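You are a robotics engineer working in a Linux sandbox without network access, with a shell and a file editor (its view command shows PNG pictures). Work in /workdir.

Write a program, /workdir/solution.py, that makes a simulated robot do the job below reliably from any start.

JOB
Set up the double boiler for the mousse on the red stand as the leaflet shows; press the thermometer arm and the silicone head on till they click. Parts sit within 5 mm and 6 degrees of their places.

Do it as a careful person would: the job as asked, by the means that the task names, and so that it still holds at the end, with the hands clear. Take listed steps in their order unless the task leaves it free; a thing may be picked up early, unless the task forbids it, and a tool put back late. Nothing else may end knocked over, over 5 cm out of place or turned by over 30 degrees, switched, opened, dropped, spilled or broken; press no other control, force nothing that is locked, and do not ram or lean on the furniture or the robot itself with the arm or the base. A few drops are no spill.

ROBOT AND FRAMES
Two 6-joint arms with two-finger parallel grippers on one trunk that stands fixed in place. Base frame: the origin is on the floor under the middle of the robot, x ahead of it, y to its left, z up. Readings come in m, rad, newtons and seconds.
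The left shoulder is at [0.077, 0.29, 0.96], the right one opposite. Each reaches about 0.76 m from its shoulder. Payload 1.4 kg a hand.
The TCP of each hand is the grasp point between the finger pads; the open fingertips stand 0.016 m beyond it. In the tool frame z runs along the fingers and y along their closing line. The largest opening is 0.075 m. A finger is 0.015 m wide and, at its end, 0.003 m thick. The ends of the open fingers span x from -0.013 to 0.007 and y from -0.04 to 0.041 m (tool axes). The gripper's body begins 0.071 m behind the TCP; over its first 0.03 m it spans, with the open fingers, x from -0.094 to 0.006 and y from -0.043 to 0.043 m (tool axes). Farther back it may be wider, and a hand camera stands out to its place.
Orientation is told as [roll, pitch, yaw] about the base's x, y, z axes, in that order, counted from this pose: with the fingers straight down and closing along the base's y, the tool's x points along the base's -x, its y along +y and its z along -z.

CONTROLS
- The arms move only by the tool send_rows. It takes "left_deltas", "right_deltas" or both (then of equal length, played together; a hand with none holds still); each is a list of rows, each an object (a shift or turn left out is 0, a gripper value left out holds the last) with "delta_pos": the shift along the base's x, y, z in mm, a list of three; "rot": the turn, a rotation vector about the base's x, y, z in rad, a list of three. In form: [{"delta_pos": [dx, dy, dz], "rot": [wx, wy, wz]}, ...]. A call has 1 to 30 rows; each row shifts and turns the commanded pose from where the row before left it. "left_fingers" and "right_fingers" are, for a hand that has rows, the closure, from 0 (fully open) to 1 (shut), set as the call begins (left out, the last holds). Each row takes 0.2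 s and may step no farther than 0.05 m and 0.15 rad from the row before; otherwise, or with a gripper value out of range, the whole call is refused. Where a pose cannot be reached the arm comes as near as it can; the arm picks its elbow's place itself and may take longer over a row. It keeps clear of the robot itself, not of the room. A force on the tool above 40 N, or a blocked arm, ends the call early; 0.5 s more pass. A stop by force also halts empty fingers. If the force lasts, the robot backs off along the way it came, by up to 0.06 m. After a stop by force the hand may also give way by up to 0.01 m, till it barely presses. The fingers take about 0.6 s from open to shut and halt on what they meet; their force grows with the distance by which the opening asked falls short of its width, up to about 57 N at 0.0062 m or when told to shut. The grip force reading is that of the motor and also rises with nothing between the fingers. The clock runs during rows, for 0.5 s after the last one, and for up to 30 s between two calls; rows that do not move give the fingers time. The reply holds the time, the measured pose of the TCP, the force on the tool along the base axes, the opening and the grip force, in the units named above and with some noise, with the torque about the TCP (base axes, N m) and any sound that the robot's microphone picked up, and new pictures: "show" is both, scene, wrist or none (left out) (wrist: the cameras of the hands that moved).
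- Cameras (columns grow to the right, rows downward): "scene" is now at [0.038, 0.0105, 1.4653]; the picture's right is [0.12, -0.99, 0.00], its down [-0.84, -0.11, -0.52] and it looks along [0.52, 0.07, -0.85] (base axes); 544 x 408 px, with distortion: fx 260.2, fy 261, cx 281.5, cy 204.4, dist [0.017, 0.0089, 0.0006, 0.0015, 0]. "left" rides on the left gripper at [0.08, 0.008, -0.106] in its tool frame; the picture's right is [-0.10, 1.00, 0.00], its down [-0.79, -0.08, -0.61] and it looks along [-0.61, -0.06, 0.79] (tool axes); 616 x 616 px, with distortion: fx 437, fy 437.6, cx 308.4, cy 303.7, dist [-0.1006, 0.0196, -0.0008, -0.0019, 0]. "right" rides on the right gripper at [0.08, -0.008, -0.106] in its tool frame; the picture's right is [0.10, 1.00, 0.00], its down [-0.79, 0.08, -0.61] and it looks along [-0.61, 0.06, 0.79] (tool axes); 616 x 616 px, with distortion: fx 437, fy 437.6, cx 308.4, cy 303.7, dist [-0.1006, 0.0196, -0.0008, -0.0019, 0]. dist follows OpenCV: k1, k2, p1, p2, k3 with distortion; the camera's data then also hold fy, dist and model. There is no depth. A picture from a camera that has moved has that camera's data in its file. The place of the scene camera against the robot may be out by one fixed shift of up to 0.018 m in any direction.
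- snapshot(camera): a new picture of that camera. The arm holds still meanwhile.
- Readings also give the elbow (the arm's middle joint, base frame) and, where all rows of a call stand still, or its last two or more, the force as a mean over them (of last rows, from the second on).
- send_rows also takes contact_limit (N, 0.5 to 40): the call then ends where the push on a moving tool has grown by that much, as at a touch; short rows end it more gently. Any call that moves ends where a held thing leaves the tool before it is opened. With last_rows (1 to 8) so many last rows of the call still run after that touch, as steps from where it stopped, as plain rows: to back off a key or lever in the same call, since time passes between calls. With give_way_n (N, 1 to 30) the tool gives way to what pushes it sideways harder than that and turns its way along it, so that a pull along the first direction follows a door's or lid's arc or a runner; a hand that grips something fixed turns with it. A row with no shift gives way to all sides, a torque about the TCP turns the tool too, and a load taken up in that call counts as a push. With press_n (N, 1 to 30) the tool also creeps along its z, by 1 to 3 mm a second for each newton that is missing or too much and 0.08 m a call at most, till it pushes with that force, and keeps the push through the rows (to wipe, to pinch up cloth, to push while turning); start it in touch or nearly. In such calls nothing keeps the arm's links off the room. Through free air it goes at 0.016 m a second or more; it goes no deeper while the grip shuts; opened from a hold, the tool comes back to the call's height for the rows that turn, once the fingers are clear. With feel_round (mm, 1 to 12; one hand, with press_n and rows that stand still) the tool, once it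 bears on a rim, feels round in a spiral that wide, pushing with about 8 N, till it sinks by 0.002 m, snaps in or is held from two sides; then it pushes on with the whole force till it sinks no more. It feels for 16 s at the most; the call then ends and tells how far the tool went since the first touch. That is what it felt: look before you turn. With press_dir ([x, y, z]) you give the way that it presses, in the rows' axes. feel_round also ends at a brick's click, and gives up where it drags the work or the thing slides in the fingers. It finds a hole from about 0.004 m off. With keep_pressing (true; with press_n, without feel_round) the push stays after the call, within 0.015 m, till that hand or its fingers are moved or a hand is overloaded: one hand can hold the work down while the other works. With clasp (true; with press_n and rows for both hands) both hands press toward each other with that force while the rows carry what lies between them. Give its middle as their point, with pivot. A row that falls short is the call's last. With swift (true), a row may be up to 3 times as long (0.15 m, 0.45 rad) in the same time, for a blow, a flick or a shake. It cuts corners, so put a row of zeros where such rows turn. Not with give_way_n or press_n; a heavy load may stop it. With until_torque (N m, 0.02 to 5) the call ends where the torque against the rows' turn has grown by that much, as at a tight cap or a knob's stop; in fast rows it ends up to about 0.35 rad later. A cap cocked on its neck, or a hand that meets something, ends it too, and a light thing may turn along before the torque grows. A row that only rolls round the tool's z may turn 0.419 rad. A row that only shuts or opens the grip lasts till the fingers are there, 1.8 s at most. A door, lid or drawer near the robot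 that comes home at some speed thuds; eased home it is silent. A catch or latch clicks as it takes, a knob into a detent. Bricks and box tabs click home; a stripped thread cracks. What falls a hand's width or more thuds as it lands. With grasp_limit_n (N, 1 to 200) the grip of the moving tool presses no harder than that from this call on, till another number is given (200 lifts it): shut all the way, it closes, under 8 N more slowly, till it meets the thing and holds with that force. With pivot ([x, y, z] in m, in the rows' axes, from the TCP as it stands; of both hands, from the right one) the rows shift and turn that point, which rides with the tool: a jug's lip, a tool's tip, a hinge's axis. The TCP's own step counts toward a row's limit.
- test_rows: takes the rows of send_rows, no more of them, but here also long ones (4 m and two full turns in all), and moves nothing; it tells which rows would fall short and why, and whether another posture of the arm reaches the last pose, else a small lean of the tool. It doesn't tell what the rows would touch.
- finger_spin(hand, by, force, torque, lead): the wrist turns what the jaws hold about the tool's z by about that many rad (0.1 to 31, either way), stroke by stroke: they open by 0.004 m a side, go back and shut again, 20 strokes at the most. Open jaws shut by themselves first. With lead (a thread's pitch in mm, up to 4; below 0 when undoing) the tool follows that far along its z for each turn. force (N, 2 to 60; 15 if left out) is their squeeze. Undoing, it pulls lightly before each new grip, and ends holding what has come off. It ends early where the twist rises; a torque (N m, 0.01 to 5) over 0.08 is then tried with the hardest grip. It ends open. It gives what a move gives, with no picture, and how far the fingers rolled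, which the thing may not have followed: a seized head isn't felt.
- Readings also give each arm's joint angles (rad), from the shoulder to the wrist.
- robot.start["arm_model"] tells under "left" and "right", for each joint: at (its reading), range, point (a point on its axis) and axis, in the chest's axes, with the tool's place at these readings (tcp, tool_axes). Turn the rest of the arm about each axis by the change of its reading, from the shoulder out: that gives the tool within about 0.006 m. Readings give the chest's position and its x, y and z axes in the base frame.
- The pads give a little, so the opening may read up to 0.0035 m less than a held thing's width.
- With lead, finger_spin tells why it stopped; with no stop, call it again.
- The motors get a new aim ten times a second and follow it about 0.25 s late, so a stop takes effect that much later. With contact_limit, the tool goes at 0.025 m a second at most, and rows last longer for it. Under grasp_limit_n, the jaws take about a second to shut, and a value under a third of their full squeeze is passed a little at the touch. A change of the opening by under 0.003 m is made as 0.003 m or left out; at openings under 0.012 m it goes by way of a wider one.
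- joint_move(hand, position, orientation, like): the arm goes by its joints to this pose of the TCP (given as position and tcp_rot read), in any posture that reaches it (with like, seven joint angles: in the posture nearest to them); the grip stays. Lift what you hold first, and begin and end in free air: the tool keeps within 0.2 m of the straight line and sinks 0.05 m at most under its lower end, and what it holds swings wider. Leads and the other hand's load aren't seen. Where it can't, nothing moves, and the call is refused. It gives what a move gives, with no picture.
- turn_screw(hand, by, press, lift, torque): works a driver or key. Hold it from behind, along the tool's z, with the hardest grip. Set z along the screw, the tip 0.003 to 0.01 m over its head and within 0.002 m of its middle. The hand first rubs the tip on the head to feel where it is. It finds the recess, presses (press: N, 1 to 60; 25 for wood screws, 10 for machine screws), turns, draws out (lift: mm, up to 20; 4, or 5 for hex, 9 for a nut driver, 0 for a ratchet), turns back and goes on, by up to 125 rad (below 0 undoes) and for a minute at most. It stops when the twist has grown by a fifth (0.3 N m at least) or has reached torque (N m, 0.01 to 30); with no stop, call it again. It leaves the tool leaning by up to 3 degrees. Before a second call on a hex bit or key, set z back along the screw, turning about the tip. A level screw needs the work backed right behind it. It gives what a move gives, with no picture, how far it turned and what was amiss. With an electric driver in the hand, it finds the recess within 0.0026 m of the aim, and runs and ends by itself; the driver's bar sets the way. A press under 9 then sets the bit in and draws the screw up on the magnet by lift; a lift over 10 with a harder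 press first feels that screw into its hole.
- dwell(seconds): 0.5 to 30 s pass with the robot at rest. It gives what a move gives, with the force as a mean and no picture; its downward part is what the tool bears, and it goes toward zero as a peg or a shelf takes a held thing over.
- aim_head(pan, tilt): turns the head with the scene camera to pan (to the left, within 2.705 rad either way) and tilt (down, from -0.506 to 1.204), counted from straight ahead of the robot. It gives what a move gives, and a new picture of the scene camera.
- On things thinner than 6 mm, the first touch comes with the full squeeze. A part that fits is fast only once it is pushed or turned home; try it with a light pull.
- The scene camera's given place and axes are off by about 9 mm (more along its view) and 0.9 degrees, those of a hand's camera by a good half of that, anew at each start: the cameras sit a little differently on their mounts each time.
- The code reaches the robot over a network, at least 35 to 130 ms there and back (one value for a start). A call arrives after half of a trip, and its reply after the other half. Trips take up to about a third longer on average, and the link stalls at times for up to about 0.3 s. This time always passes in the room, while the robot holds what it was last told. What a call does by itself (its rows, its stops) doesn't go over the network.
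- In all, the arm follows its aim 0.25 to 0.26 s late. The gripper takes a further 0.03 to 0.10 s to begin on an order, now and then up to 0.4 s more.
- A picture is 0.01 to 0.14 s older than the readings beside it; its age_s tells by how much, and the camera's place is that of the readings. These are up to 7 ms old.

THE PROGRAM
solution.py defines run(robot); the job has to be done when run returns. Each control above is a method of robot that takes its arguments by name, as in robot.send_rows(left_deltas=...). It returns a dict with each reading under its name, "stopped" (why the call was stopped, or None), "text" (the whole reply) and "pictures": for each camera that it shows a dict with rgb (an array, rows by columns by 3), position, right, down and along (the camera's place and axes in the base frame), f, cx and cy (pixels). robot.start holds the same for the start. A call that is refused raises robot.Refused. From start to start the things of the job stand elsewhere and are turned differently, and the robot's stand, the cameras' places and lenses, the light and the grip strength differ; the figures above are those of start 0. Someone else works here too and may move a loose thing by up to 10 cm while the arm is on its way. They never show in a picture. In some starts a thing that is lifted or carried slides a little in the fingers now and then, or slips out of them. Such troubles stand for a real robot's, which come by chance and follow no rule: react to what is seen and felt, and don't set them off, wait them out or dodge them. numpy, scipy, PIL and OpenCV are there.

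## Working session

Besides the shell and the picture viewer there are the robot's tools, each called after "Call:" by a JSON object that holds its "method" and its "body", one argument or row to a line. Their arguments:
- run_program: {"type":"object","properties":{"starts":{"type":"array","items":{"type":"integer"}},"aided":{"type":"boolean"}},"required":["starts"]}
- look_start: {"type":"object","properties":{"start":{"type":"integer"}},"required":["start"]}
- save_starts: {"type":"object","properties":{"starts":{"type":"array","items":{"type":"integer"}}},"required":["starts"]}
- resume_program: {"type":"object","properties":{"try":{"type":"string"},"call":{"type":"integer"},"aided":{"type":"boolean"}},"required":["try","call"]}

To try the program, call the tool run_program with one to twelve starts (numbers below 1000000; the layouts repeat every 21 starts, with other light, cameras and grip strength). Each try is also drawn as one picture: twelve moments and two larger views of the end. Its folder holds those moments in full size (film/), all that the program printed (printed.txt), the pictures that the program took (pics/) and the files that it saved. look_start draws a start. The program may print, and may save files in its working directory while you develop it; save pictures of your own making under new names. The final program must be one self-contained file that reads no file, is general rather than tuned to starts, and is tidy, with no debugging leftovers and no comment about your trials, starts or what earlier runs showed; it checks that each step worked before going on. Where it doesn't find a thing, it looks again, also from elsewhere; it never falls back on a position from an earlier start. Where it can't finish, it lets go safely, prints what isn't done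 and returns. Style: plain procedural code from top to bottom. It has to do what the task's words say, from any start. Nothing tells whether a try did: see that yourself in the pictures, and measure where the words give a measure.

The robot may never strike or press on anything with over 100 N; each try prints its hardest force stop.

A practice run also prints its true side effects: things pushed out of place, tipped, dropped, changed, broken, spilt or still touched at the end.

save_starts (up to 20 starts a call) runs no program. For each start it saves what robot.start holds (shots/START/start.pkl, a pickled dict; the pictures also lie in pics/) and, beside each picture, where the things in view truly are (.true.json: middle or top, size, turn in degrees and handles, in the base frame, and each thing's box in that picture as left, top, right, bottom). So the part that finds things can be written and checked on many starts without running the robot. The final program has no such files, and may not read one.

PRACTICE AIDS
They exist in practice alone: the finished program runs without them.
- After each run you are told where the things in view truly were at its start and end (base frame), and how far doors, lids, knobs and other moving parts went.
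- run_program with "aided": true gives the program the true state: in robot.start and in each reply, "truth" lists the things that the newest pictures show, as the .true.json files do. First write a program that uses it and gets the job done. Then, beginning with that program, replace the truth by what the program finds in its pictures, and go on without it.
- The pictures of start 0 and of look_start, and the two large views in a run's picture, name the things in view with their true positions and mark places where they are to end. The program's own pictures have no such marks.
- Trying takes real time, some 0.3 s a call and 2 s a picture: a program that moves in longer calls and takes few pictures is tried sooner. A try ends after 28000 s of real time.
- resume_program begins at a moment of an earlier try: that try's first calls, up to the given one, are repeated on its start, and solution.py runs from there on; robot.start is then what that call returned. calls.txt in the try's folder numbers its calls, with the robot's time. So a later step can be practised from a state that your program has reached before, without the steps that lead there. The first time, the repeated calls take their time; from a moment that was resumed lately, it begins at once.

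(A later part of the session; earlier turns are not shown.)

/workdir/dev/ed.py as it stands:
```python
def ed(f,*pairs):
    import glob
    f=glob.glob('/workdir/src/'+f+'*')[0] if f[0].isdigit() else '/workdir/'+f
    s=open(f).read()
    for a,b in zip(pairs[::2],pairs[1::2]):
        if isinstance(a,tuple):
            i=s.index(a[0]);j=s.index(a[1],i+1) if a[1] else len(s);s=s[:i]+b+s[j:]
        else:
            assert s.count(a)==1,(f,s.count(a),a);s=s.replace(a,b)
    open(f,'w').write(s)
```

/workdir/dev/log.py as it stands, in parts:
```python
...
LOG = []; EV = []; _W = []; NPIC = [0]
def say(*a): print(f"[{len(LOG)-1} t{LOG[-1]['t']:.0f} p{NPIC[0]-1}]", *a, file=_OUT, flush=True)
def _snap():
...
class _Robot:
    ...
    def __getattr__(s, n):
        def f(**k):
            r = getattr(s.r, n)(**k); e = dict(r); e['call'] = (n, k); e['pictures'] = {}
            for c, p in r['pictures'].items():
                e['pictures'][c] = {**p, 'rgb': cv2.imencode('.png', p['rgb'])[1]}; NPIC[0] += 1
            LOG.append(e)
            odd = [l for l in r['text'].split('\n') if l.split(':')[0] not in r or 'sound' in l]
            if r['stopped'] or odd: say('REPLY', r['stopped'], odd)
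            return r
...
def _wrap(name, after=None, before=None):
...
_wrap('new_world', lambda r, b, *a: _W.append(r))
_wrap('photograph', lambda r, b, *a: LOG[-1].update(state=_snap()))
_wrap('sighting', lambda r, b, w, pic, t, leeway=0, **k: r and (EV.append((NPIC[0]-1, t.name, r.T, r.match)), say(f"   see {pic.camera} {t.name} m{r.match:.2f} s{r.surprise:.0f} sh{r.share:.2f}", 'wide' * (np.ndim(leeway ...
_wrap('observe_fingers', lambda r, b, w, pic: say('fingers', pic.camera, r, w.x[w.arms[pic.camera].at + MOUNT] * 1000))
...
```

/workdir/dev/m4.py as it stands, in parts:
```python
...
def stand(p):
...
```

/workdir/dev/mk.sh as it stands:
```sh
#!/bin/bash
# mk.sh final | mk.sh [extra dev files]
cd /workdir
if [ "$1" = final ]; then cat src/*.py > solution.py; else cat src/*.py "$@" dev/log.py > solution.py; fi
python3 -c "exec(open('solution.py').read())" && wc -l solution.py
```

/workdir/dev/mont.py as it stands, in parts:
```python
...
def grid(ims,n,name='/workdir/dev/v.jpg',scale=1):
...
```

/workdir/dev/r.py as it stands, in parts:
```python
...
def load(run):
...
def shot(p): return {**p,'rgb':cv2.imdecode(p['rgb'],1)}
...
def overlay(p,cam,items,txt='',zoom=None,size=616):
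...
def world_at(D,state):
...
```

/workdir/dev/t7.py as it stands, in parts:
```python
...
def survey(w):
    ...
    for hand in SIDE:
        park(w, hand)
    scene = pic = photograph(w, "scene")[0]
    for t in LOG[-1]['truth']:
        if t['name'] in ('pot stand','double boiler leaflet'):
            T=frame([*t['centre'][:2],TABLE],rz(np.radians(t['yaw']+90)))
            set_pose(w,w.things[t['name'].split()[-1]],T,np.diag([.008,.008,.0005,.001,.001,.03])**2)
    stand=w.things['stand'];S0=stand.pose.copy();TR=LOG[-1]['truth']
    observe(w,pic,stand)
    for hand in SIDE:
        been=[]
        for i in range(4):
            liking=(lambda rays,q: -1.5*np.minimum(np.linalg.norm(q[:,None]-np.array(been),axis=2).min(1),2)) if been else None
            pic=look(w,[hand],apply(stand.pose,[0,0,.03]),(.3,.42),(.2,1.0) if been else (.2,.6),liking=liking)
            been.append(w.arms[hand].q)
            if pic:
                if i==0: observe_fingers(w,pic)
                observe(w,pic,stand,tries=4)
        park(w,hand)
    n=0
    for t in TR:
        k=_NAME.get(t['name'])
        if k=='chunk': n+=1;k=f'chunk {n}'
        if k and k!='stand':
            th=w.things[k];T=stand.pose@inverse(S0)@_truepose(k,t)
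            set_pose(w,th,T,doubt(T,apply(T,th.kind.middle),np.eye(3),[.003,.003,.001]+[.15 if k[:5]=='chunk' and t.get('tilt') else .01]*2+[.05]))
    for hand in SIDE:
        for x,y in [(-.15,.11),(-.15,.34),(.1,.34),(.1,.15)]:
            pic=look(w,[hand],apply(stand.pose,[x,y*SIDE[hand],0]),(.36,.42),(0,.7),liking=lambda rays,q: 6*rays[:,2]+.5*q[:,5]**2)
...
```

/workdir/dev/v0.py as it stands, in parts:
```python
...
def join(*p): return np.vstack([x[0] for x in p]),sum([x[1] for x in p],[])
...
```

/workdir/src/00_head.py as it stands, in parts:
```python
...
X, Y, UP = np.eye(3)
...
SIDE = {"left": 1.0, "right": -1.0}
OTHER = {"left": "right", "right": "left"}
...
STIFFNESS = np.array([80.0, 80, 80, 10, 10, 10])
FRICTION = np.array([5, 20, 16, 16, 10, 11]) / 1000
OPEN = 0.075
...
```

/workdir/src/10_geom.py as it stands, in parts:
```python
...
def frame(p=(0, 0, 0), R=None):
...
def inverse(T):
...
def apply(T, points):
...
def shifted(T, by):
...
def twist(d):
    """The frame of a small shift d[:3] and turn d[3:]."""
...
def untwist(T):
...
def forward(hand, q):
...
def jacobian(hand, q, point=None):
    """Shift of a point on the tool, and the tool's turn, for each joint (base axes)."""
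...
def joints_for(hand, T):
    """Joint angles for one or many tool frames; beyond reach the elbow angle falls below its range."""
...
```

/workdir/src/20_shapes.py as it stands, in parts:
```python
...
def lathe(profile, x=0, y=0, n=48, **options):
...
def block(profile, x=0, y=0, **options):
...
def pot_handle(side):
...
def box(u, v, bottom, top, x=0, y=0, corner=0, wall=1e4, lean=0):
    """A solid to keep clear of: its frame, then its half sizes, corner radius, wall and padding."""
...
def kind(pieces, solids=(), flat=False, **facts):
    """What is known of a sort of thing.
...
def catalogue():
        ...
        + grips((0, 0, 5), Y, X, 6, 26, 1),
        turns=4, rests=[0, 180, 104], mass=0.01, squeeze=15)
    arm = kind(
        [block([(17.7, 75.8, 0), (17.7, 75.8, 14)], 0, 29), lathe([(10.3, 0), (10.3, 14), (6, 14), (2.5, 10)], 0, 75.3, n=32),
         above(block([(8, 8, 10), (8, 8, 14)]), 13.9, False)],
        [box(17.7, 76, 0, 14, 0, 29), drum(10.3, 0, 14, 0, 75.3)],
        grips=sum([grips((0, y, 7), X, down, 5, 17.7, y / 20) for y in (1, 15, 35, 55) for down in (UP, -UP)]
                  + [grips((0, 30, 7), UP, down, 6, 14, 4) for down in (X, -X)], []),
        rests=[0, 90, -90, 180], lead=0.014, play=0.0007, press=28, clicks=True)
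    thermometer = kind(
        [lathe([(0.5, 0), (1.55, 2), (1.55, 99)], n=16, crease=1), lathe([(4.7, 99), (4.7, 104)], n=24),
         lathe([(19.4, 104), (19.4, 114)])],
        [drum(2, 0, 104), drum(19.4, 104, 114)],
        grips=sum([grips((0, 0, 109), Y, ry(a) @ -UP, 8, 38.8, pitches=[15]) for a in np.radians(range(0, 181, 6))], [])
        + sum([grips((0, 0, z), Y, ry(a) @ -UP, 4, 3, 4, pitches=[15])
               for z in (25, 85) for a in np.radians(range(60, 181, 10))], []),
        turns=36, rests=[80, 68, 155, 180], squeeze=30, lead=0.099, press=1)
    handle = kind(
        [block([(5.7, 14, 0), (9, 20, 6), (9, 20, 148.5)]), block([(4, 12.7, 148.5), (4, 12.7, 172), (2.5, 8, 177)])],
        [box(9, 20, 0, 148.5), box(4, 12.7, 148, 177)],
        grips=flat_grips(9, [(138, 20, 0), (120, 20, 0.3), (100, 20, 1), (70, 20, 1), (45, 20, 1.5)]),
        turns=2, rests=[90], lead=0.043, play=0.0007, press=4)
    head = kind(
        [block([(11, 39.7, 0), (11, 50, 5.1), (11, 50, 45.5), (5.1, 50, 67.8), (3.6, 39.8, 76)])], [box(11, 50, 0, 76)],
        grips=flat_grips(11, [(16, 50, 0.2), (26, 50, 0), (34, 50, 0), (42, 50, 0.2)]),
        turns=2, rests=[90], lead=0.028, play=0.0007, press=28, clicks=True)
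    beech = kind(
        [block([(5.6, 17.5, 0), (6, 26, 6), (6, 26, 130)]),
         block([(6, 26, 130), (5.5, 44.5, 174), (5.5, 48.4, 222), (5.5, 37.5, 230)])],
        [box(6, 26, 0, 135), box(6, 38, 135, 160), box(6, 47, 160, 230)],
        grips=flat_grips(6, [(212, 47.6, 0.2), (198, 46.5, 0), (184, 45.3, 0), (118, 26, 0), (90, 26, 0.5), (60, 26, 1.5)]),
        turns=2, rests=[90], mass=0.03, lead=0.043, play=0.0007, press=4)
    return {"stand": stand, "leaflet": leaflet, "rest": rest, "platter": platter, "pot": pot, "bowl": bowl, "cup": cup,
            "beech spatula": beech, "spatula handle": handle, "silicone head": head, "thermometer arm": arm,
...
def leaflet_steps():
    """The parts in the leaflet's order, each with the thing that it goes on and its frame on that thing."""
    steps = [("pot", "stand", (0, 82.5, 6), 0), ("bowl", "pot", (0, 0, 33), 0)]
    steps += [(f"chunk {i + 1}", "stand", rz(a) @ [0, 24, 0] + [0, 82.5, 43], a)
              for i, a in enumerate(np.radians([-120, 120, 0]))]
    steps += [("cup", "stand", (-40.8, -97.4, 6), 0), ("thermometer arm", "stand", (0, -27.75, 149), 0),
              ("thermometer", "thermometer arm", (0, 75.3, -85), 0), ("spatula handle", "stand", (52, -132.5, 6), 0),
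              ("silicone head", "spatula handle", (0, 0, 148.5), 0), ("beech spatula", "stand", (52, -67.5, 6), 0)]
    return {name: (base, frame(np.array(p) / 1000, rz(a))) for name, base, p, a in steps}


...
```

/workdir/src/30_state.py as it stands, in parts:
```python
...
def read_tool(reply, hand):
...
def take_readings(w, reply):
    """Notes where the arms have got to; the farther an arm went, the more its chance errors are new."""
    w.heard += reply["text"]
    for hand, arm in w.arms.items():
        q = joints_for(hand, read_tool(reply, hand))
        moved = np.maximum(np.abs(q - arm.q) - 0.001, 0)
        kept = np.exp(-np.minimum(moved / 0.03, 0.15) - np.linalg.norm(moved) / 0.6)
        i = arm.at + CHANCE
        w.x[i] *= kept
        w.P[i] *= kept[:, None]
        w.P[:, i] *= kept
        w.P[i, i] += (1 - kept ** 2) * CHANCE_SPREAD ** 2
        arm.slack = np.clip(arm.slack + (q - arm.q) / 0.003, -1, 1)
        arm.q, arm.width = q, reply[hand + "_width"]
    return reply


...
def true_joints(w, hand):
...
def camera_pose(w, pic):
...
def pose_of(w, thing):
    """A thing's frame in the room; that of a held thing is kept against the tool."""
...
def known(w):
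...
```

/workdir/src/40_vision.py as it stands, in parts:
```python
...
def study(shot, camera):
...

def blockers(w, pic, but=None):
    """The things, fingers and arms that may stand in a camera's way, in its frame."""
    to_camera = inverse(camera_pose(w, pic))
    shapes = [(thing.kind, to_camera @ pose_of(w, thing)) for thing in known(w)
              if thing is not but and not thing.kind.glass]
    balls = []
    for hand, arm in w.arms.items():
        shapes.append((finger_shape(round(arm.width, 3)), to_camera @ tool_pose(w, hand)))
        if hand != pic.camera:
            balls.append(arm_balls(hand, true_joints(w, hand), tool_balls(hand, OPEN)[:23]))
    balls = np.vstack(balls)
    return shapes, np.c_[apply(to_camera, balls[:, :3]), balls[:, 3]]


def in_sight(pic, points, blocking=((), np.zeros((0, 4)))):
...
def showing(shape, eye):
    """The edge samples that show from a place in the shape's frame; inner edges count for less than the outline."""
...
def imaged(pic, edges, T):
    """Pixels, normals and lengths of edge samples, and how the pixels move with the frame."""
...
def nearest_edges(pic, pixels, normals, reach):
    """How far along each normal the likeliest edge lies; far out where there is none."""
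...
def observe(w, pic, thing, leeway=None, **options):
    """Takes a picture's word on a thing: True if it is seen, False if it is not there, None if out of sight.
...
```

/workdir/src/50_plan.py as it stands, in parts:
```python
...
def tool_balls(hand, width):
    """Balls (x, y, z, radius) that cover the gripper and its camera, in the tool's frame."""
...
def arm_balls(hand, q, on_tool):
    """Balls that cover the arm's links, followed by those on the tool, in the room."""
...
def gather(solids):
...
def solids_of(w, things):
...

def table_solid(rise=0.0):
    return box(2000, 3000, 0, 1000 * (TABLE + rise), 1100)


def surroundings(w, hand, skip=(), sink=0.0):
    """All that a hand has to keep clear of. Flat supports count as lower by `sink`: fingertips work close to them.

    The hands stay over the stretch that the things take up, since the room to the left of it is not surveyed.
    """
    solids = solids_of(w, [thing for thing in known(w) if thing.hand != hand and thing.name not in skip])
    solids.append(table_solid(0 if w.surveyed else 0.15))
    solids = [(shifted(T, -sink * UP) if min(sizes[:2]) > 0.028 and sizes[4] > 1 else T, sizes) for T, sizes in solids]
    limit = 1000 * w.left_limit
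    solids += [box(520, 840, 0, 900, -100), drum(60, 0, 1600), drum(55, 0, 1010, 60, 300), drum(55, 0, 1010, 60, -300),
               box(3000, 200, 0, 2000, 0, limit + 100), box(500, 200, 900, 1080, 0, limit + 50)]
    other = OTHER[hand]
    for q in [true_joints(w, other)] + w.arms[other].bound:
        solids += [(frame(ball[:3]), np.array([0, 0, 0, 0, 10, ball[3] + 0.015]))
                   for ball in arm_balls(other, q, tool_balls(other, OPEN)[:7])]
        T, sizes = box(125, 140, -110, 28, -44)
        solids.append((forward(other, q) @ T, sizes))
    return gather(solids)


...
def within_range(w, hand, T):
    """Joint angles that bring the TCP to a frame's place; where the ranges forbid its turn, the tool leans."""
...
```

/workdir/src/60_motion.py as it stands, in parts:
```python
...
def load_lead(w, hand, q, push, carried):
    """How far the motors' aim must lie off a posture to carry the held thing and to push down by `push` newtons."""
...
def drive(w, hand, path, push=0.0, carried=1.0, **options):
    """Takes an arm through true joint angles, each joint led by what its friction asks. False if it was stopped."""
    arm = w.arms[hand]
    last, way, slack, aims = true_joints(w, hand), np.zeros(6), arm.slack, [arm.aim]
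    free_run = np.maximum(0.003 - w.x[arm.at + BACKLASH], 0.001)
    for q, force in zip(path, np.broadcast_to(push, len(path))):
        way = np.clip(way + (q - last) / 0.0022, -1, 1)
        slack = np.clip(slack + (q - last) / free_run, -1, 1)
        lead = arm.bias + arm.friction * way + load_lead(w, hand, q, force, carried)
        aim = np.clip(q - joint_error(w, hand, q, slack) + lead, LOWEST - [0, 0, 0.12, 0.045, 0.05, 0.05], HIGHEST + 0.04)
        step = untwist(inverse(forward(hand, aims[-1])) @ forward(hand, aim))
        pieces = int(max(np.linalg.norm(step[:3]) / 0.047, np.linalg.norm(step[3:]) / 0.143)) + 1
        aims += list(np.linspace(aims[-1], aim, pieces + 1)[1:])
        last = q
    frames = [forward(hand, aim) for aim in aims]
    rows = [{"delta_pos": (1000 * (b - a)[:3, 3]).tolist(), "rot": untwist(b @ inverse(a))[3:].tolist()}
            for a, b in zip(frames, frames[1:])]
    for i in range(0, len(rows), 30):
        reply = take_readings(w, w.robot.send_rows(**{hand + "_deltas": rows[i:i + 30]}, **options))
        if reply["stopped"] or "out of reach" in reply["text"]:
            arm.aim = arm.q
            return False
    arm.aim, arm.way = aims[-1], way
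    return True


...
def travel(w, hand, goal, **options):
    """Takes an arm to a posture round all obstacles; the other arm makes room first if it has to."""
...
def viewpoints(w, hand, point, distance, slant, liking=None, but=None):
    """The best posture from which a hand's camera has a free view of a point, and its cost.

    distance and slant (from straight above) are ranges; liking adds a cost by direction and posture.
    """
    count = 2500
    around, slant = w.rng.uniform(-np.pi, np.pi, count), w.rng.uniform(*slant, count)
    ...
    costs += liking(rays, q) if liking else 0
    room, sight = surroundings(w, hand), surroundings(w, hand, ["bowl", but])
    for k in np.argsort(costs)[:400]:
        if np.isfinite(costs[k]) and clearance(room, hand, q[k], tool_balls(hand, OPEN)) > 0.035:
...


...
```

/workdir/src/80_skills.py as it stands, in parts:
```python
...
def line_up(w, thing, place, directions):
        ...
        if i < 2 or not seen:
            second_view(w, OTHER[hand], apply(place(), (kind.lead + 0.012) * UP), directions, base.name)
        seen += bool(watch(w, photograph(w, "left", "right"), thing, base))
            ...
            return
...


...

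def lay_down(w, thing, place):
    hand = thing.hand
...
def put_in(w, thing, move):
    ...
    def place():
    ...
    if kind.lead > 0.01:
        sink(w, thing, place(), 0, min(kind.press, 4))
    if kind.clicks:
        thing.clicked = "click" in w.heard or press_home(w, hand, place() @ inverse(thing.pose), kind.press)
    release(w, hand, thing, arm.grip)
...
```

```bash
cd /workdir/dev; cat > c2.py <<'EOF'
from r import *
D=load(sys.argv[1]);A={h:read_tool(D['log'][0],h) for h in SIDE};want=eval(sys.argv[2])
for c,e in enumerate(D['log'][1:],1):
    k=e['call'][1]
    for h in SIDE:
        if h+'_deltas' not in k: continue
        T=A[h]
        for r in k[h+'_deltas']: T=frame(T[:3,3]+np.array(r['delta_pos'])/1000,twist(np.r_[0,0,0,r.get('rot',[0,0,0])])[:3,:3]@T[:3,:3])
        M=read_tool(e,h)
        if c in want: print(c,h,len(k[h+'_deltas']),'dp',((T-M)[:3,3]*1000).round(),'dq',((joints_for(h,T)-joints_for(h,M))*1000).round(),'p',(M[:3,3]*1000).round(1),'F',e[h+'_contact_force'],e.get('heard',''),(e['stopped'] or '')[:60])
        A[h]=M if e['stopped'] else T
EOF
python3 c2.py 13_2 "[*range(215,222),308,309,310]"; python3 c2.py 13_1 "[*range(207,214),279,280,281]"
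python3 - <<'EOF'
from ed import ed
ed('dev/log.py',"if l.split(':')[0] not in r or 'sound' in l]","if l.split(':')[0] not in r or 'heard' in l]",
"_wrap('photograph', lambda r, b, *a: LOG[-1].update(state=_snap()))","_wrap('photograph', lambda r, b, *a: (LOG[-1].update(state=_snap()), [setattr(p, 'n', NPIC[0] - len(LOG[-1]['pictures']) + list(LOG[-1]['pictures']).index(p.camera)) for p in r]))",
"EV.append((NPIC[0]-1, t.name","EV.append((getattr(pic, 'n', -1), t.name",'see {pic.camera} ','see {pic.camera[0]}{getattr(pic, \'n\', -1)} ')
EOF
python3 r.py 13_1 "[30,31,32,81,82,84]" 3 450 
```

```text
215 right 3 dp [ -7. -10. -18.] dq [ 1. 15. 25. 15. 47. -3.] p [471.9 -60.7 902.6] F [3.1, 0.8, 4.0]  
216 right 3 dp [-15. -17. -30.] dq [ 1. 30. 34. 44. 72. -5.] p [471.3 -60.4 901.8] F [4.6, 0.6, 8.9]  
217 right 3 dp [-25. -25. -47.] dq [ 1. 77. 19. 93. 95. -4.] p [470.  -61.4 900.7] F [-3.1, -0.1, 9.2]  
218 right 3 dp [-33. -34. -58.] dq [  2.  78.  54.  94. 132.  -4.] p [469.9 -62.1 900.1] F [1.3, 0.6, 13.3]  
219 right 3 dp [-41. -44. -75.] dq [ -1. 112.  61. 114. 166.  -6.] p [469.6 -62.1 898.6] F [-3.0, 0.4, 17.3] snap 
220 right 3 dp [-63. -59. -90.] dq [ -1. 134.  98. 153. 205.  -5.] p [467.8 -64.1 895.7] F [3.5, 2.1, 23.5]  
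221 right 5 dp [-2. -4. -3.] dq [-2.  5. -4. 23. 17. -4.] p [471.6 -60.4 901.9] F [-1.4, -0.4, 1.8]  
308 right 5 dp [ -6.  -8. -24.] dq [-4. 33. 20.  5. 14. -9.] p [ 522.4 -153.2  936. ] F [-2.6, 1.2, 5.4]  
309 right 3 dp [-31. -14. -63.] dq [ -2.  52.  37. 137. -10.  -1.] p [ 521.5 -153.1  932.7] F [-2.1, 0.0, 9.3]  
310 right 3 dp [-51. -22. -88.] dq [ -4.  69.  52. 220. -18.   1.] p [ 520.8 -153.5  928.7] F [-1.0, 0.0, 1.9]  stopped in row 3 (right hand): the arm was blocked; the comm
207 right 3 dp [ -4.  -1. -25.] dq [ -7.  59.  -8.  10. -25.   0.] p [468.1 -39.3 911.7] F [-0.9, -0.1, 6.5]  
208 right 3 dp [ -7.  -2. -25.] dq [ -7.  61. -12.  28. -29.   2.] p [468.1 -39.6 911.6] F [-3.5, -2.4, 5.5]  
209 right 3 dp [-13.  -5. -39.] dq [ -8.  82.   6.  26. -33.   3.] p [467.6 -38.9 908.9] F [-5.5, -2.7, 9.9]  
210 right 3 dp [-15.  -8. -39.] dq [ -5.  76.  16.  29. -16.   3.] p [467.3 -38.4 906.7] F [4.7, 1.6, 13.9] snap 
211 right 3 dp [-24. -14. -61.] dq [ -4. 130.  11.  56. -13.  10.] p [466.9 -38.5 905. ] F [-3.8, -3.8, 16.0]  
212 right 3 dp [-29. -15. -62.] dq [ -4. 123.  28.  57. -18.  13.] p [466.4 -38.2 904.9] F [-4.5, -3.0, 16.7]  
213 right 5 dp [2. 3. 2.] dq [ -3.  13. -28.  10. -17.   8.] p [468.5 -39.2 908.8] F [2.5, 0.9, 3.6]  
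279 right 5 dp [ -5.  -1. -22.] dq [ -2.  35.  18.  -4. -14.  -1.] p [ 504.6 -179.4  950.5] F [0.5, 0.1, 4.1]  
280 right 3 dp [-28.  -8. -63.] dq [ -3.  51.  36. 135. -27.   3.] p [ 504.1 -179.   947.3] F [-1.0, -1.5, 7.7]  
281 right 3 dp [-48. -16. -90.] dq [ -2.  67.  57. 218. -28.  -0.] p [ 504.1 -180.6  944. ] F [-0.2, -0.5, 1.8]  stopped in row 3 (right hand): the arm was blocked; the comm
```

View /workdir/dev/v.jpg

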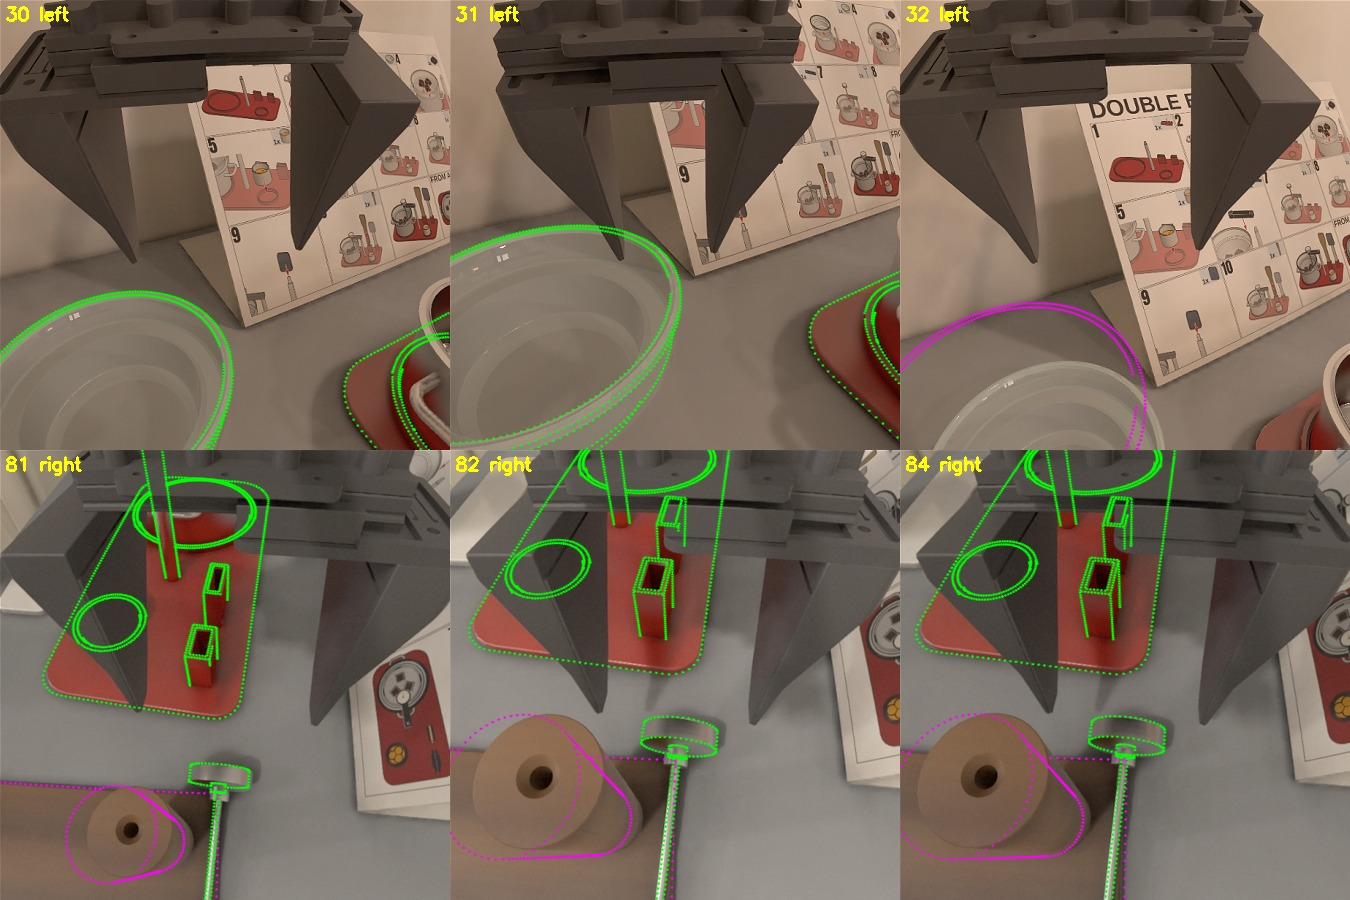

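```bash
cd /workdir/dev
python3 - <<'EOF'
from ed import ed
ed('20','lathe([(0.5, 0), (1.55, 2), (1.55, 99)], n=16, crease=1), lathe([(4.7, 99), (4.7, 104)], n=24)','lathe([(0.5, 0), (1.55, 2), (1.55, 94)], n=16, crease=1), lathe([(4.7, 94), (4.7, 104)], n=24)',
 'lead=0.099','lead=0.094','lead=0.028, play','lead=0.018, play',
 '("pot", "stand", (0, 82.5, 6), 0), ("bowl", "pot", (0, 0, 33), 0)','("pot", "stand", (0, 82.5, 8), 0), ("bowl", "pot", (0, 0, 34), 0)','[0, 82.5, 43]','[0, 82.5, 47]',
 '("cup", "stand", (-40.8, -97.4, 6), 0)','("cup", "stand", (-40.8, -97.4, 7.5), 0)','(0, 75.3, -85)','(0, 75.3, -80)','(52, -132.5, 6), 0)','(52, -132.5, 7.5), 0)','(0, 0, 148.5), 0)','(0, 0, 159), 0)','(52, -67.5, 6), 0)','(52, -67.5, 7.5), 0)')
ed('30','w.heard += reply["text"]','w.heard += str(reply.get("heard", ""))')
s=open('/workdir/src/80_skills.py').read().replace('"click" ','"snap" ');open('/workdir/src/80_skills.py','w').write(s)
ed('50',('        solids += [(frame(ball[:3])','        T, sizes = box(125'),'        solids += ball_solids(arm_balls(other, q, tool_balls(other, OPEN)[:7]), 0.015)\n',
'def table_solid(','''def ball_solids(balls, padding):
    return [(frame(ball[:3]), np.array([0, 0, 0, 0, 10, ball[3] + padding])) for ball in balls]


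def table_solid(''')
ed('60','''    room, sight = surroundings(w, hand), surroundings(w, hand, ["bowl", but])
''','''    room, other = surroundings(w, hand), OTHER[hand]
    sight = gather(solids_of(w, [thing for thing in known(w) if not thing.kind.glass and thing.name not in but])
                   + ball_solids(arm_balls(other, true_joints(w, other), tool_balls(other, w.arms[other].width)), 0))
''','but=None):\n    """The best posture','but=()):\n    """The best posture')
ed('80','directions, base.name)','directions, [thing.name, "pot"])')
ed('dev/t7.py',"    observe(w,pic,stand)\n    for hand","    observe(w,pic,stand);w.things['leaflet'].pose=shifted(stand.pose,[.24,0,0])\n    for hand",
"    for t in TR:","    TR=TR+[t for e in LOG for t in e.get('truth',[]) if 'leaflet' in t['name']][:1]\n    for t in TR:")
EOF
cat > e1.py <<'EOF'
ONLY=['spatula handle','silicone head']
def press_home(w,hand,T,most):
    arm=w.arms[hand];q=true_joints(w,hand)
    def rep(tag): say(tag,'dq',((arm.aim-arm.q)*1000).round(),'off',((true_joints(w,hand)-q)*1000).round(),LOG[-1][hand+'_contact_force'])
    for f in (5,6,7,7.5,8,8.5,9,10,11,12):
        ok=drive(w,hand,[q],push=f,carried=0);rep(f'A {f} {ok}')
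        if not ok: break
    drive(w,hand,[q]*3,push=[2,1,1],carried=0)
    for opt in (dict(press_n=16,press_dir=[0,0,-1]),dict(give_way_n=30),dict(swift=True),dict(contact_limit=40)):
        try:
            ok=drive(w,hand,[q]*14,push=[4,7,9,11,13,15,15,15,15,12,9,6,3,1],carried=0,**opt);rep(f'B {opt} {ok}');say([l for l in LOG[-1]['text'].split('\n') if not l.startswith(('left','chest','head','right_'))])
        except Exception as e: say('EXC',e)
        drive(w,hand,[q]*2,push=1,carried=0);rep('rest')
    return 'snap' in w.heard
EOF
./mk.sh dev/t7.py dev/e1.py
```

```text
1554 solution.py
```

Call:
{"method": "run_program", "body": {
  "starts": [2],
  "aided": true
}}

```text
start 2: the program ran to its end; ended at 248 s after 128 calls; force stops 0; side effects: none; picture: runs/014_start2/film.png
truly, at the start (base frame, m): pot stand middle [0.472, -0.023, 0.821], turned -91.0 degrees; small steel pot middle [0.321, 0.339, 0.776], turned 77.0 degrees; small glass bowl middle [0.719, 0.347, 0.773], turned -140.0 degrees; chocolate chunk middle [0.32, -0.16, 0.748], turned -144.0 degrees; chocolate chunk middle [0.31, 0.037, 0.756], turned -100.0 degrees; chocolate chunk middle [0.289, -0.047, 0.753], turned 15.0 degrees; yolk cup middle [0.307, 0.159, 0.761], turned 128.0 degrees; beech spatula middle [0.417, -0.402, 0.763], turned -91.0 degrees; spatula handle middle [0.422, -0.342, 0.764], turned -91.0 degrees; dial thermometer middle [0.466, -0.252, 0.755], turned 140.0 degrees; silicone head middle [0.357, -0.27, 0.765], turned -91.0 degrees; thermometer arm middle [0.661, -0.327, 0.747], turned -137.0 degrees; chocolate platter middle [0.321, -0.009, 0.744], turned -79.0 degrees; utensil rest middle [0.428, -0.334, 0.793], turned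 -91.0 degrees; door lever middle [0.139, 0.522, 1.021], turned to -0.0 degrees (shut 0.0, open 40.0)
truly, at the end (base frame, m): pot stand middle [0.474, -0.023, 0.821], turned -90.0 degrees; small steel pot middle [0.321, 0.339, 0.776], turned 77.0 degrees; small glass bowl middle [0.719, 0.347, 0.773], turned -140.0 degrees; chocolate chunk middle [0.32, -0.16, 0.748], turned -144.0 degrees; chocolate chunk middle [0.31, 0.037, 0.756], turned -100.0 degrees; chocolate chunk middle [0.289, -0.047, 0.753], turned 15.0 degrees; yolk cup middle [0.307, 0.159, 0.761], turned 128.0 degrees; beech spatula middle [0.417, -0.402, 0.763], turned -91.0 degrees; spatula handle middle [0.526, -0.155, 0.837], turned -90.0 degrees; dial thermometer middle [0.464, -0.251, 0.755], turned 140.0 degrees; silicone head middle [0.526, -0.155, 0.946], turned -90.0 degrees; thermometer arm middle [0.661, -0.327, 0.747], turned -137.0 degrees; utensil rest middle [0.428, -0.334, 0.793], turned -91.0 degrees; door lever middle [0.139, 0.522, 1.021], turned to -0.0 degrees (shut 0.0, open 40.0); chocolate platter middle [0.321, -0.009, 0.744], turned -79.0 degrees
truly, parts that move: door lever turns from 0 (shut) to 40 (open) degrees: -0 at the start, -0 to -0 on the way, -0 at the end
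```

```bash
cd /workdir; grep -v "see \|settle" runs/014_start2/trace.txt | cut -c1-330 | tail -n +5
```

```text
[39 t88 p16] MOVE spatula handle right final True cost 3.6 grip [  0.   0. 120.] from [ 338.9 -335.9  765.7] to [ 526.2 -148.4  747.4] q [-4. 54. 73. 58. 91. -5.] [ 27.  36. 139. -80. 117.   3.]
[47 t101 p18]    fingers right 0 -> 18.8 49.9
[73 t142 p29]    sink to 33 push 3: [ 1.2 -1.  33.6  0.  -0.2 -0.4] F [1.2, -1.5, 2.7]
[75 t146 p29]    sink to 0 push 4: [-0.1 -0.2 -0.8 -0.  -0.   0. ] F [1.9, 0.1, 5.5]
[77 t149 p29]    fingers right 46 -> 45.9 0.0
[79 t152 p31] PLACED spatula handle [-0.3  0.1  0. ] [0.2 0.1 0.2] False
[79 t152 p31] MOVE silicone head right final True cost 3.0 grip [ 0.  0. 26.] from [ 323.7 -266.4  765.1] to [ 526.  -148.9  906.7] q [ 5. 47. 93. 60. 88.  4.] [ 26.  13. 129. -30. 114.   9.]
[90 t175 p33]    fingers right 0 -> 46.9 49.4
[100 t194 p38]    sink to 8 push 3: [ 1.3  0.3 11.   0.1 -0.5  0.2] F [0.1, -0.1, 2.5]
[102 t197 p38]    sink to 0 push 4: [ 2.5  1.2  4.3  0.3 -0.9 -0. ] F [0.8, 0.1, 6.5]
[103 t198 p38] A 5 True dq [-1. 29. 21. 97. -8.  1.] off [-0. -0. -0.  1.  0.  0.] [-0.2, -0.8, 4.4]
[104 t198 p38] A 6 True dq [ -0.  38.  28. 111. -10.   1.] off [ 0. -1.  1. -0. -1. -1.] [0.0, -0.3, 5.2]
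[105 t199 p38] A 7 True dq [ -2.  46.  27. 137. -11.   3.] off [-0.  1. -1.  3. -0. -0.] [-0.8, -0.7, 6.0]
[106 t200 p38] A 7.5 True dq [ -1.  33.  39. 126. -15.   1.] off [-0.  1. -0.  3.  0. -0.] [0.6, -0.1, 5.3]
[107 t201 p38] A 8 True dq [ -0.  38.  38. 138. -16.   3.] off [ 0.  1.  1.  2. -0. -1.] [2.9, 0.5, 6.9]
[108 t202 p38] A 8.5 True dq [ -1.  40.  32. 129. -17.   3.] off [ 0.  2.  2. 24. -0. -0.] [-0.9, 0.4, 6.4]
[109 t202 p38] A 9 True dq [ -1.  33.  27. 136. -19.   2.] off [ 0.  2.  2. 23. -0. -0.] [-0.3, -0.1, 4.8]
[110 t203 p38] A 10 True dq [ -1.  40.  30. 154. -20.   3.] off [ 0.  2.  2. 26. -0. -1.] [-0.8, -0.3, 5.8]
[111 t204 p38] A 11 True dq [ -1.  46.  38. 169. -20.   3.] off [ 0.  1.  1. 31. -1. -1.] [0.0, 0.4, 7.5]
[112 t205 p38] A 12 True dq [ -2.  54.  47. 189. -19.   4.] off [ 0.  2.  3. 33. -1. -1.] [0.7, 0.0, 8.3]
[114 t210 p38] B {'press_n': 16, 'press_dir': [0, 0, -1]} True dq [ -2. -38. -24. 106.  -7.   4.] off [   0.   48.   18. -111.    4.  -10.] [-5.1, -0.6, 7.3]
[114 t210 p38] ['t: 210.2', "right joints allow a turn about the tool's z of: [1.745, -2.269]"]
[115 t211 p38] rest dq [ -2. -63. -35. 147. -13.  21.] off [   0.   47.   17. -110.    3.   -9.] [-3.2, 0.3, 5.0]
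[116 t215 p38] B {'give_way_n': 30} True dq [ -2. -63. -36. 147. -13.  20.] off [  -0.   47.   18. -110.    3.   -9.] [-3.0, 0.1, 4.7]
[116 t215 p38] ['t: 214.6', "right joints allow a turn about the tool's z of: [1.745, -2.269]"]
[117 t216 p38] rest dq [ -4. -63. -34. 146. -15.  19.] off [   1.   47.   17. -109.    4.   -9.] [-3.3, 0.4, 4.9]
[118 t219 p38] B {'swift': True} True dq [ -6. -63. -36. 148. -13.  19.] off [   1.   47.   19. -111.    3.   -9.] [-3.6, 0.6, 5.6]
[118 t219 p38] ['t: 219.1', "right joints allow a turn about the tool's z of: [1.745, -2.269]"]
[119 t220 p38] rest dq [ -9. -62. -36. 148. -11.  19.] off [   1.   46.   19. -111.    2.   -9.] [-3.1, 0.7, 5.0]
[120 t232 p38] B {'contact_limit': 40} True dq [ -9. -62. -37. 148. -14.  16.] off [   1.   46.   19. -111.    3.   -7.] [-1.7, -0.3, 4.1]
[120 t232 p38] ['t: 231.9', "right joints allow a turn about the tool's z of: [1.745, -2.269]"]
[121 t233 p38] rest dq [ -9. -62. -36. 147. -15.  16.] off [   1.   46.   19. -110.    4.   -7.] [-1.7, 2.0, 5.0]
[121 t233 p38]    press False [(937.7, 6), (937.9, 4), (937.8, 5), (937.0, 6), (937.0, 5), (936.7, 7), (931.6, 6), (931.6, 5), (931.2, 6), (930.7, 8), (929.5, 8), (933.7, -1), (930.2, 7), (930.8, 5), (930.7, 5), (930.9, 5), (930.6, 6), (930.8, 5), (930.8, 4), (930.9, 5)]
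[123 t236 p38]    fingers right 75 -> 74.9 0.1
[125 t240 p40] PLACED silicone head [ 1.7  0.4 -0.8] [0.1 0.3 1.9] False
[128 t248 p41] END cpu 16
```

```bash
cd /workdir/dev; python3 c2.py 14_2 "[102]" | tee /tmp/o.txt; python3 - <<'EOF'
import re
dq=re.search(r'dq \[(.*?)\]',open('/tmp/o.txt').read()).group(1).split()
open('e2.py','w').write('''
def run(robot):
    h='right';q0=joints_for(h,read_tool(robot.start,h));S=dict(aim=q0+np.array([%s])/1000)
    J=-jacobian(h,q0,apply(forward(h,q0),.011*UP))[2]
    def go(forces,**o):
        aims=[S['aim']]
        for f in forces:
            aim=q0+f*J/STIFFNESS+FRICTION*np.clip(f*J/STIFFNESS/FRICTION,-1,1)
            st=untwist(inverse(forward(h,aims[-1]))@forward(h,aim));n=int(max(np.linalg.norm(st[:3])/.047,np.linalg.norm(st[3:])/.143))+1
            aims+=list(np.linspace(aims[-1],aim,n+1)[1:])
        F=[forward(h,a) for a in aims]
        r=robot.send_rows(right_deltas=[{"delta_pos": (1000 * (b - a)[:3, 3]).tolist(), "rot": untwist(b @ inverse(a))[3:].tolist()} for a,b in zip(F,F[1:])],**o)
        q=joints_for(h,read_tool(r,h));S['aim']=q if r['stopped'] else aims[-1]
        say(forces,len(F)-1,'dq',((S['aim']-q)*1000).round(),'off',((q-q0)*1000).round(),r['right_contact_force'],r['right_position'])
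    go([4,6,6]);go([7,7]);go([8,8]);go([9,9]);go([10,10]);go([4,1])
    for f in (12,15,18,22,26):
        go([f/3,2*f/3,f,f,f,f,f,2*f/3,f/3,1,1])
'''%','.join(dq))
EOF
./mk.sh dev/e2.py
```

```text
102 right 3 dp [-25. -10. -51.] dq [ -2.  43.  33. 109. -19.   8.] p [ 515.2 -153.3  937.7] F [0.8, 0.1, 6.5]  
1481 solution.py
```

Call:
{"method": "resume_program", "body": {
  "try": "014_start2",
  "call": 102
}}

```text
start 2: the program ran to its end; ended at 223 s after 11 calls; force stops 0; side effects: db head is still touched; picture: runs/015_start2/film.png
truly, at the start (base frame, m): pot stand middle [0.472, -0.023, 0.821], turned -91.0 degrees; small steel pot middle [0.321, 0.339, 0.776], turned 77.0 degrees; small glass bowl middle [0.719, 0.347, 0.773], turned -140.0 degrees; chocolate chunk middle [0.32, -0.16, 0.748], turned -144.0 degrees; chocolate chunk middle [0.31, 0.037, 0.756], turned -100.0 degrees; chocolate chunk middle [0.289, -0.047, 0.753], turned 15.0 degrees; yolk cup middle [0.307, 0.159, 0.761], turned 128.0 degrees; beech spatula middle [0.417, -0.402, 0.763], turned -91.0 degrees; spatula handle middle [0.422, -0.342, 0.764], turned -91.0 degrees; dial thermometer middle [0.466, -0.252, 0.755], turned 140.0 degrees; silicone head middle [0.357, -0.27, 0.765], turned -91.0 degrees; thermometer arm middle [0.661, -0.327, 0.747], turned -137.0 degrees; chocolate platter middle [0.321, -0.009, 0.744], turned -79.0 degrees; utensil rest middle [0.428, -0.334, 0.793], turned -91.0 degrees; door lever middle [0.139, 0.522, 1.021], turned to -0.0 degrees (shut 0.0, open 40.0)
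truly, at the end (base frame, m): pot stand middle [0.472, -0.023, 0.821], turned -91.0 degrees; small steel pot middle [0.321, 0.339, 0.776], turned 77.0 degrees; small glass bowl middle [0.719, 0.347, 0.773], turned -140.0 degrees; chocolate chunk middle [0.32, -0.16, 0.748], turned -144.0 degrees; chocolate chunk middle [0.31, 0.037, 0.756], turned -100.0 degrees; chocolate chunk middle [0.289, -0.047, 0.753], turned 15.0 degrees; yolk cup middle [0.307, 0.159, 0.761], turned 128.0 degrees; beech spatula middle [0.417, -0.402, 0.763], turned -91.0 degrees; spatula handle middle [0.522, -0.155, 0.837], turned -92.0 degrees; dial thermometer middle [0.464, -0.251, 0.755], turned 140.0 degrees; silicone head middle [0.523, -0.154, 0.936], turned -92.0 degrees; thermometer arm middle [0.661, -0.327, 0.747], turned -137.0 degrees; utensil rest middle [0.428, -0.334, 0.793], turned -91.0 degrees; double boiler leaflet middle [0.733, -0.028, 0.873], turned -91.0 degrees; chocolate platter middle [0.321, -0.009, 0.744], turned -79.0 degrees
truly, parts that move: door lever turns from 0 (shut) to 40 (open) degrees: -0 at the start, -0 to -0 on the way, -0 at the end
```

```bash
cd /workdir; cat $(ls -d runs/* | tail -1)/trace.txt | cut -c1-250
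```

```text
[1 t198 p-1] [4, 6, 6] 3 dq [  3.  50.  36. 134. -20.   1.] off [-3.  5. 10.  2. -8. -2.] [0.1, 0.8, 7.8] [0.5129, -0.155, 0.9308]
[2 t199 p-1] [7, 7] 2 dq [ -0.  55.  41. 152. -27.   1.] off [ 0.  6. 10.  3. -4. -2.] [1.0, 1.3, 7.8] [0.5123, -0.1543, 0.9303]
[3 t200 p-1] [8, 8] 2 dq [ -0.  60.  47. 167. -29.  -1.] off [ 0.  6.  9.  8. -4. -1.] [-0.8, -0.3, 8.6] [0.5119, -0.1542, 0.9296]
[4 t201 p-1] [9, 9] 2 dq [ -1.  65.  51. 185. -32.   0.] off [ 1.  7. 11. 10. -5. -2.] [-1.5, -1.3, 11.0] [0.5113, -0.1542, 0.9285]
[5 t203 p-1] REPLY stopped in row 2 (right hand): the arm was blocked; the commanded pose is now the measured one []
[5 t203 p-1] [10, 10] 2 dq [0. 0. 0. 0. 0. 0.] off [ 1.  5. 10. -1. -1.  1.] [0.6, -0.3, 1.0] [0.5129, -0.154, 0.9316]
[6 t204 p-1] [4, 1] 3 dq [ 1.  6.  1. 37. -3. -0.] off [-1.  6.  9. -2. -2. -0.] [-2.7, -1.3, 0.6] [0.5133, -0.1545, 0.9316]
[7 t207 p-1] [4.0, 8.0, 12, 12, 12, 12, 12, 8.0, 4.0, 1, 1] 11 dq [ 1. -3.  1. 54. -4. -0.] off [ -1.  15.   9. -18.  -2.   0.] [-1.0, -0.5, 0.3] [0.5153, -0.1538, 0.9309]
[8 t211 p-1] [5.0, 10.0, 15, 15, 15, 15, 15, 10.0, 5.0, 1, 1] 17 dq [-1. -3.  4. 48. -3.  1.] off [  1.  15.   6. -12.  -2.  -1.] [1.4, -0.2, 0.7] [0.5148, -0.1526, 0.9307]
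[9 t215 p-1] REPLY None ['heard: snap']
[9 t215 p-1] [6.0, 12.0, 18, 18, 18, 18, 18, 12.0, 6.0, 1, 1] 17 dq [  3. -14.   3.  39.  -3.  -0.] off [-3. 25.  7. -3. -3. -0.] [1.7, 1.0, -1.0] [0.5137, -0.1552, 0.9238]
[10 t219 p-1] [7.333333333333333, 14.666666666666666, 22, 22, 22, 22, 22, 14.666666666666666, 7.333333333333333, 1, 1] 17 dq [  2. -15.   4.  37.  -1.  -0.] off [-2. 26.  6. -1. -5.  0.] [1.8, 1.0, -0.9] [0.5135, -0.1543, 0.9234]
[11 t223 p-1] [8.666666666666666, 17.333333333333332, 26, 26, 26, 26, 26, 17.333333333333332, 8.666666666666666, 1, 1] 17 dq [  2. -16.   6.  36.  -2.  -1.] off [-2. 27.  4. -0. -4.  1.] [0.3, -0.3, -0.2] [0.5139, -0.1543, 0.9234]
[11 t223 p-1] END cpu 0
```

```bash
cd /workdir/dev
python3 - <<'EOF'
from ed import ed
ed('20','lead=0.018, play','lead=0.028, play','(0, 0, 159), 0)','(0, 0, 149), 0)')
ed('80',('def press_home','def lay_down'),'''def press_home(w, hand, T):
    """Presses down and eases off again, a little harder each time, until a click is heard."""
    for force in (17, 21, 25, 29):
        if "snap" not in w.heard:
            stroke = force * np.array([0.3, 0.6, 0.8, 1, 1, 1, 1, 1, 0.7, 0.4, 0.1, 0])
            drive(w, hand, [within_range(w, hand, T)] * len(stroke), push=stroke, carried=0)
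    return "snap" in w.heard


''','thing.clicked = "snap" in w.heard or press_home(w, hand, place() @ inverse(thing.pose), kind.press)','thing.clicked = press_home(w, hand, place() @ inverse(thing.pose))','min(kind.press, 4))','kind.press)')
s=open('/workdir/src/20_shapes.py').read().replace('press=28','press=3');open('/workdir/src/20_shapes.py','w').write(s)
ed('60','''        lead = arm.bias + arm.friction * way + load_lead(w, hand, q, force, carried)
''','''        lead = load_lead(w, hand, q, force, carried)
        lead += arm.bias + (np.clip(lead, -arm.friction, arm.friction) if force > 5 else arm.friction * way)
''')
EOF
cat > d1.py <<'EOF'
from r import *
from scipy.optimize import least_squares
def views(run,name,idx):
    D=load(run);V=[]
    for i in idx:
        r,c,p=D['pics'][i]
        if c=='scene': continue
        w=world_at(D,r['state']);pic=study(shot(p),c);t=w.things[name]
        if t.pose is None: continue
        observe(w,pic,w.things['stand'],least=.1)
        if observe(w,pic,t,least=.4) is None: continue
        V.append((pic,inverse(camera_pose(w,pic))@pose_of(w,t),blockers(w,pic,t),p,c))
    return V
def fitdims(V,build,d,sd,show=6,size=500,reaches=(8,5,3,2,2)):
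    d0=d=np.array(d,float);n=len(d);xs=np.zeros((len(V),6));ps=np.array([.002]*3+[.01]*3)
    for reach in reaches:
        K=kind(build(d));Ks=[kind(build(d+.01*np.eye(n)[j])) for j in range(n)]
        H=np.diag(np.r_[1/np.square(np.broadcast_to(sd,n)),np.tile(1/ps**2,len(V))]);g=-H@np.r_[d-d0,xs.ravel()];ms=[]
        from scipy.spatial import cKDTree
        for v,(pic,T0,B,p,c) in enumerate(V):
            T=T0@twist(xs[v]);E=showing(K,inverse(T)[:3,3]);E=E[in_sight(pic,apply(T,E[:,:3]),B)]
            px,nr,L,mv=imaged(pic,E,T);o=nearest_edges(pic,px,nr,reach);J=np.zeros((len(E),len(g)));Jp=np.einsum('ni,nij->nj',nr,mv);J[:,n+6*v:n+6*v+6]=Jp
            for j in range(n):
                k=cKDTree(Ks[j].edges[:,:3]).query(E[:,:3])[1];J[:,j]=np.clip(((Ks[j].edges[k,:3]-E[:,:3])*Jp[:,:3]).sum(1)/.01,-8,8)
            W=J.T*L/10/(1+(o/(.35*reach))**2)**2;H+=W@J;g+=W@o;ms.append(L@(abs(o)<1.1)/L.sum())
        s=np.linalg.solve(H,g);d=d+s[:n];xs+=s[n:].reshape(-1,6)
    print(d.round(1).tolist(),'+-',np.sqrt(np.diag(np.linalg.inv(H))[:n]).round(1),np.round(ms,2),'mean shift',xs.mean(0)*1000)
    return [overlay(V[v][3],V[v][4],[(kind(build(d)),V[v][1]@twist(xs[v]),1)],zoom=0,size=size) for v in np.linspace(0,len(V)-1,show).astype(int)]
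EOF
cat > d2.py <<'EOF'
from d1 import *
V=views('13_1','rest',range(13,17))+views('13_1','rest',[70,81,82,87])+views('14_2','rest',range(13,20))
ims=fitdims(V,lambda d:[block([(280,200,0),(280,200,d[4])],spacing=4),lathe([(d[0],8),(d[0],d[1])],d[2],d[3],n=32)],[17,106,101.5,68,8],5,3,reaches=(16,12,8,5,3,2))
V=views('13_1','pot',range(9,30))+views('13_2','pot',range(9,28))
ims+=fitdims(V,lambda d:[lathe([(d[0]-7.6,0),(d[0]-2.3,2.3),(d[0],7.5),(d[0],d[4])],n=72,crease=3),lathe([(d[1],d[4]),(d[1],d[3]),(d[2],d[3]),(d[2],d[4])],n=72),pot_handle(1),pot_handle(-1)],[65,69.5,62.2,72,69],2,6)
grid(ims,3)
EOF
python3 d2.py
```

```text
[15.6, 108.5, 105.3, 67.7, 7.2] +- [0.1 0.6 0.6 0.2 0.6] [0.95 0.91 0.91 0.87 0.98 0.95 0.97] mean shift [-0.49 -0.03 -0.58 -4.8   2.58 -1.14]
[65.0, 68.9, 61.9, 71.4, 70.0] +- [0.1 0.1 0.1 0.1 0.1] [0.92 0.94 0.78 0.27 0.36 0.3  0.48 0.57 0.8  0.86 0.88 0.92 0.73 0.22 0.71 0.67 0.66 0.71] mean shift [ 0.06 -0.16 -0.21  1.23  1.5  -2.74]
```

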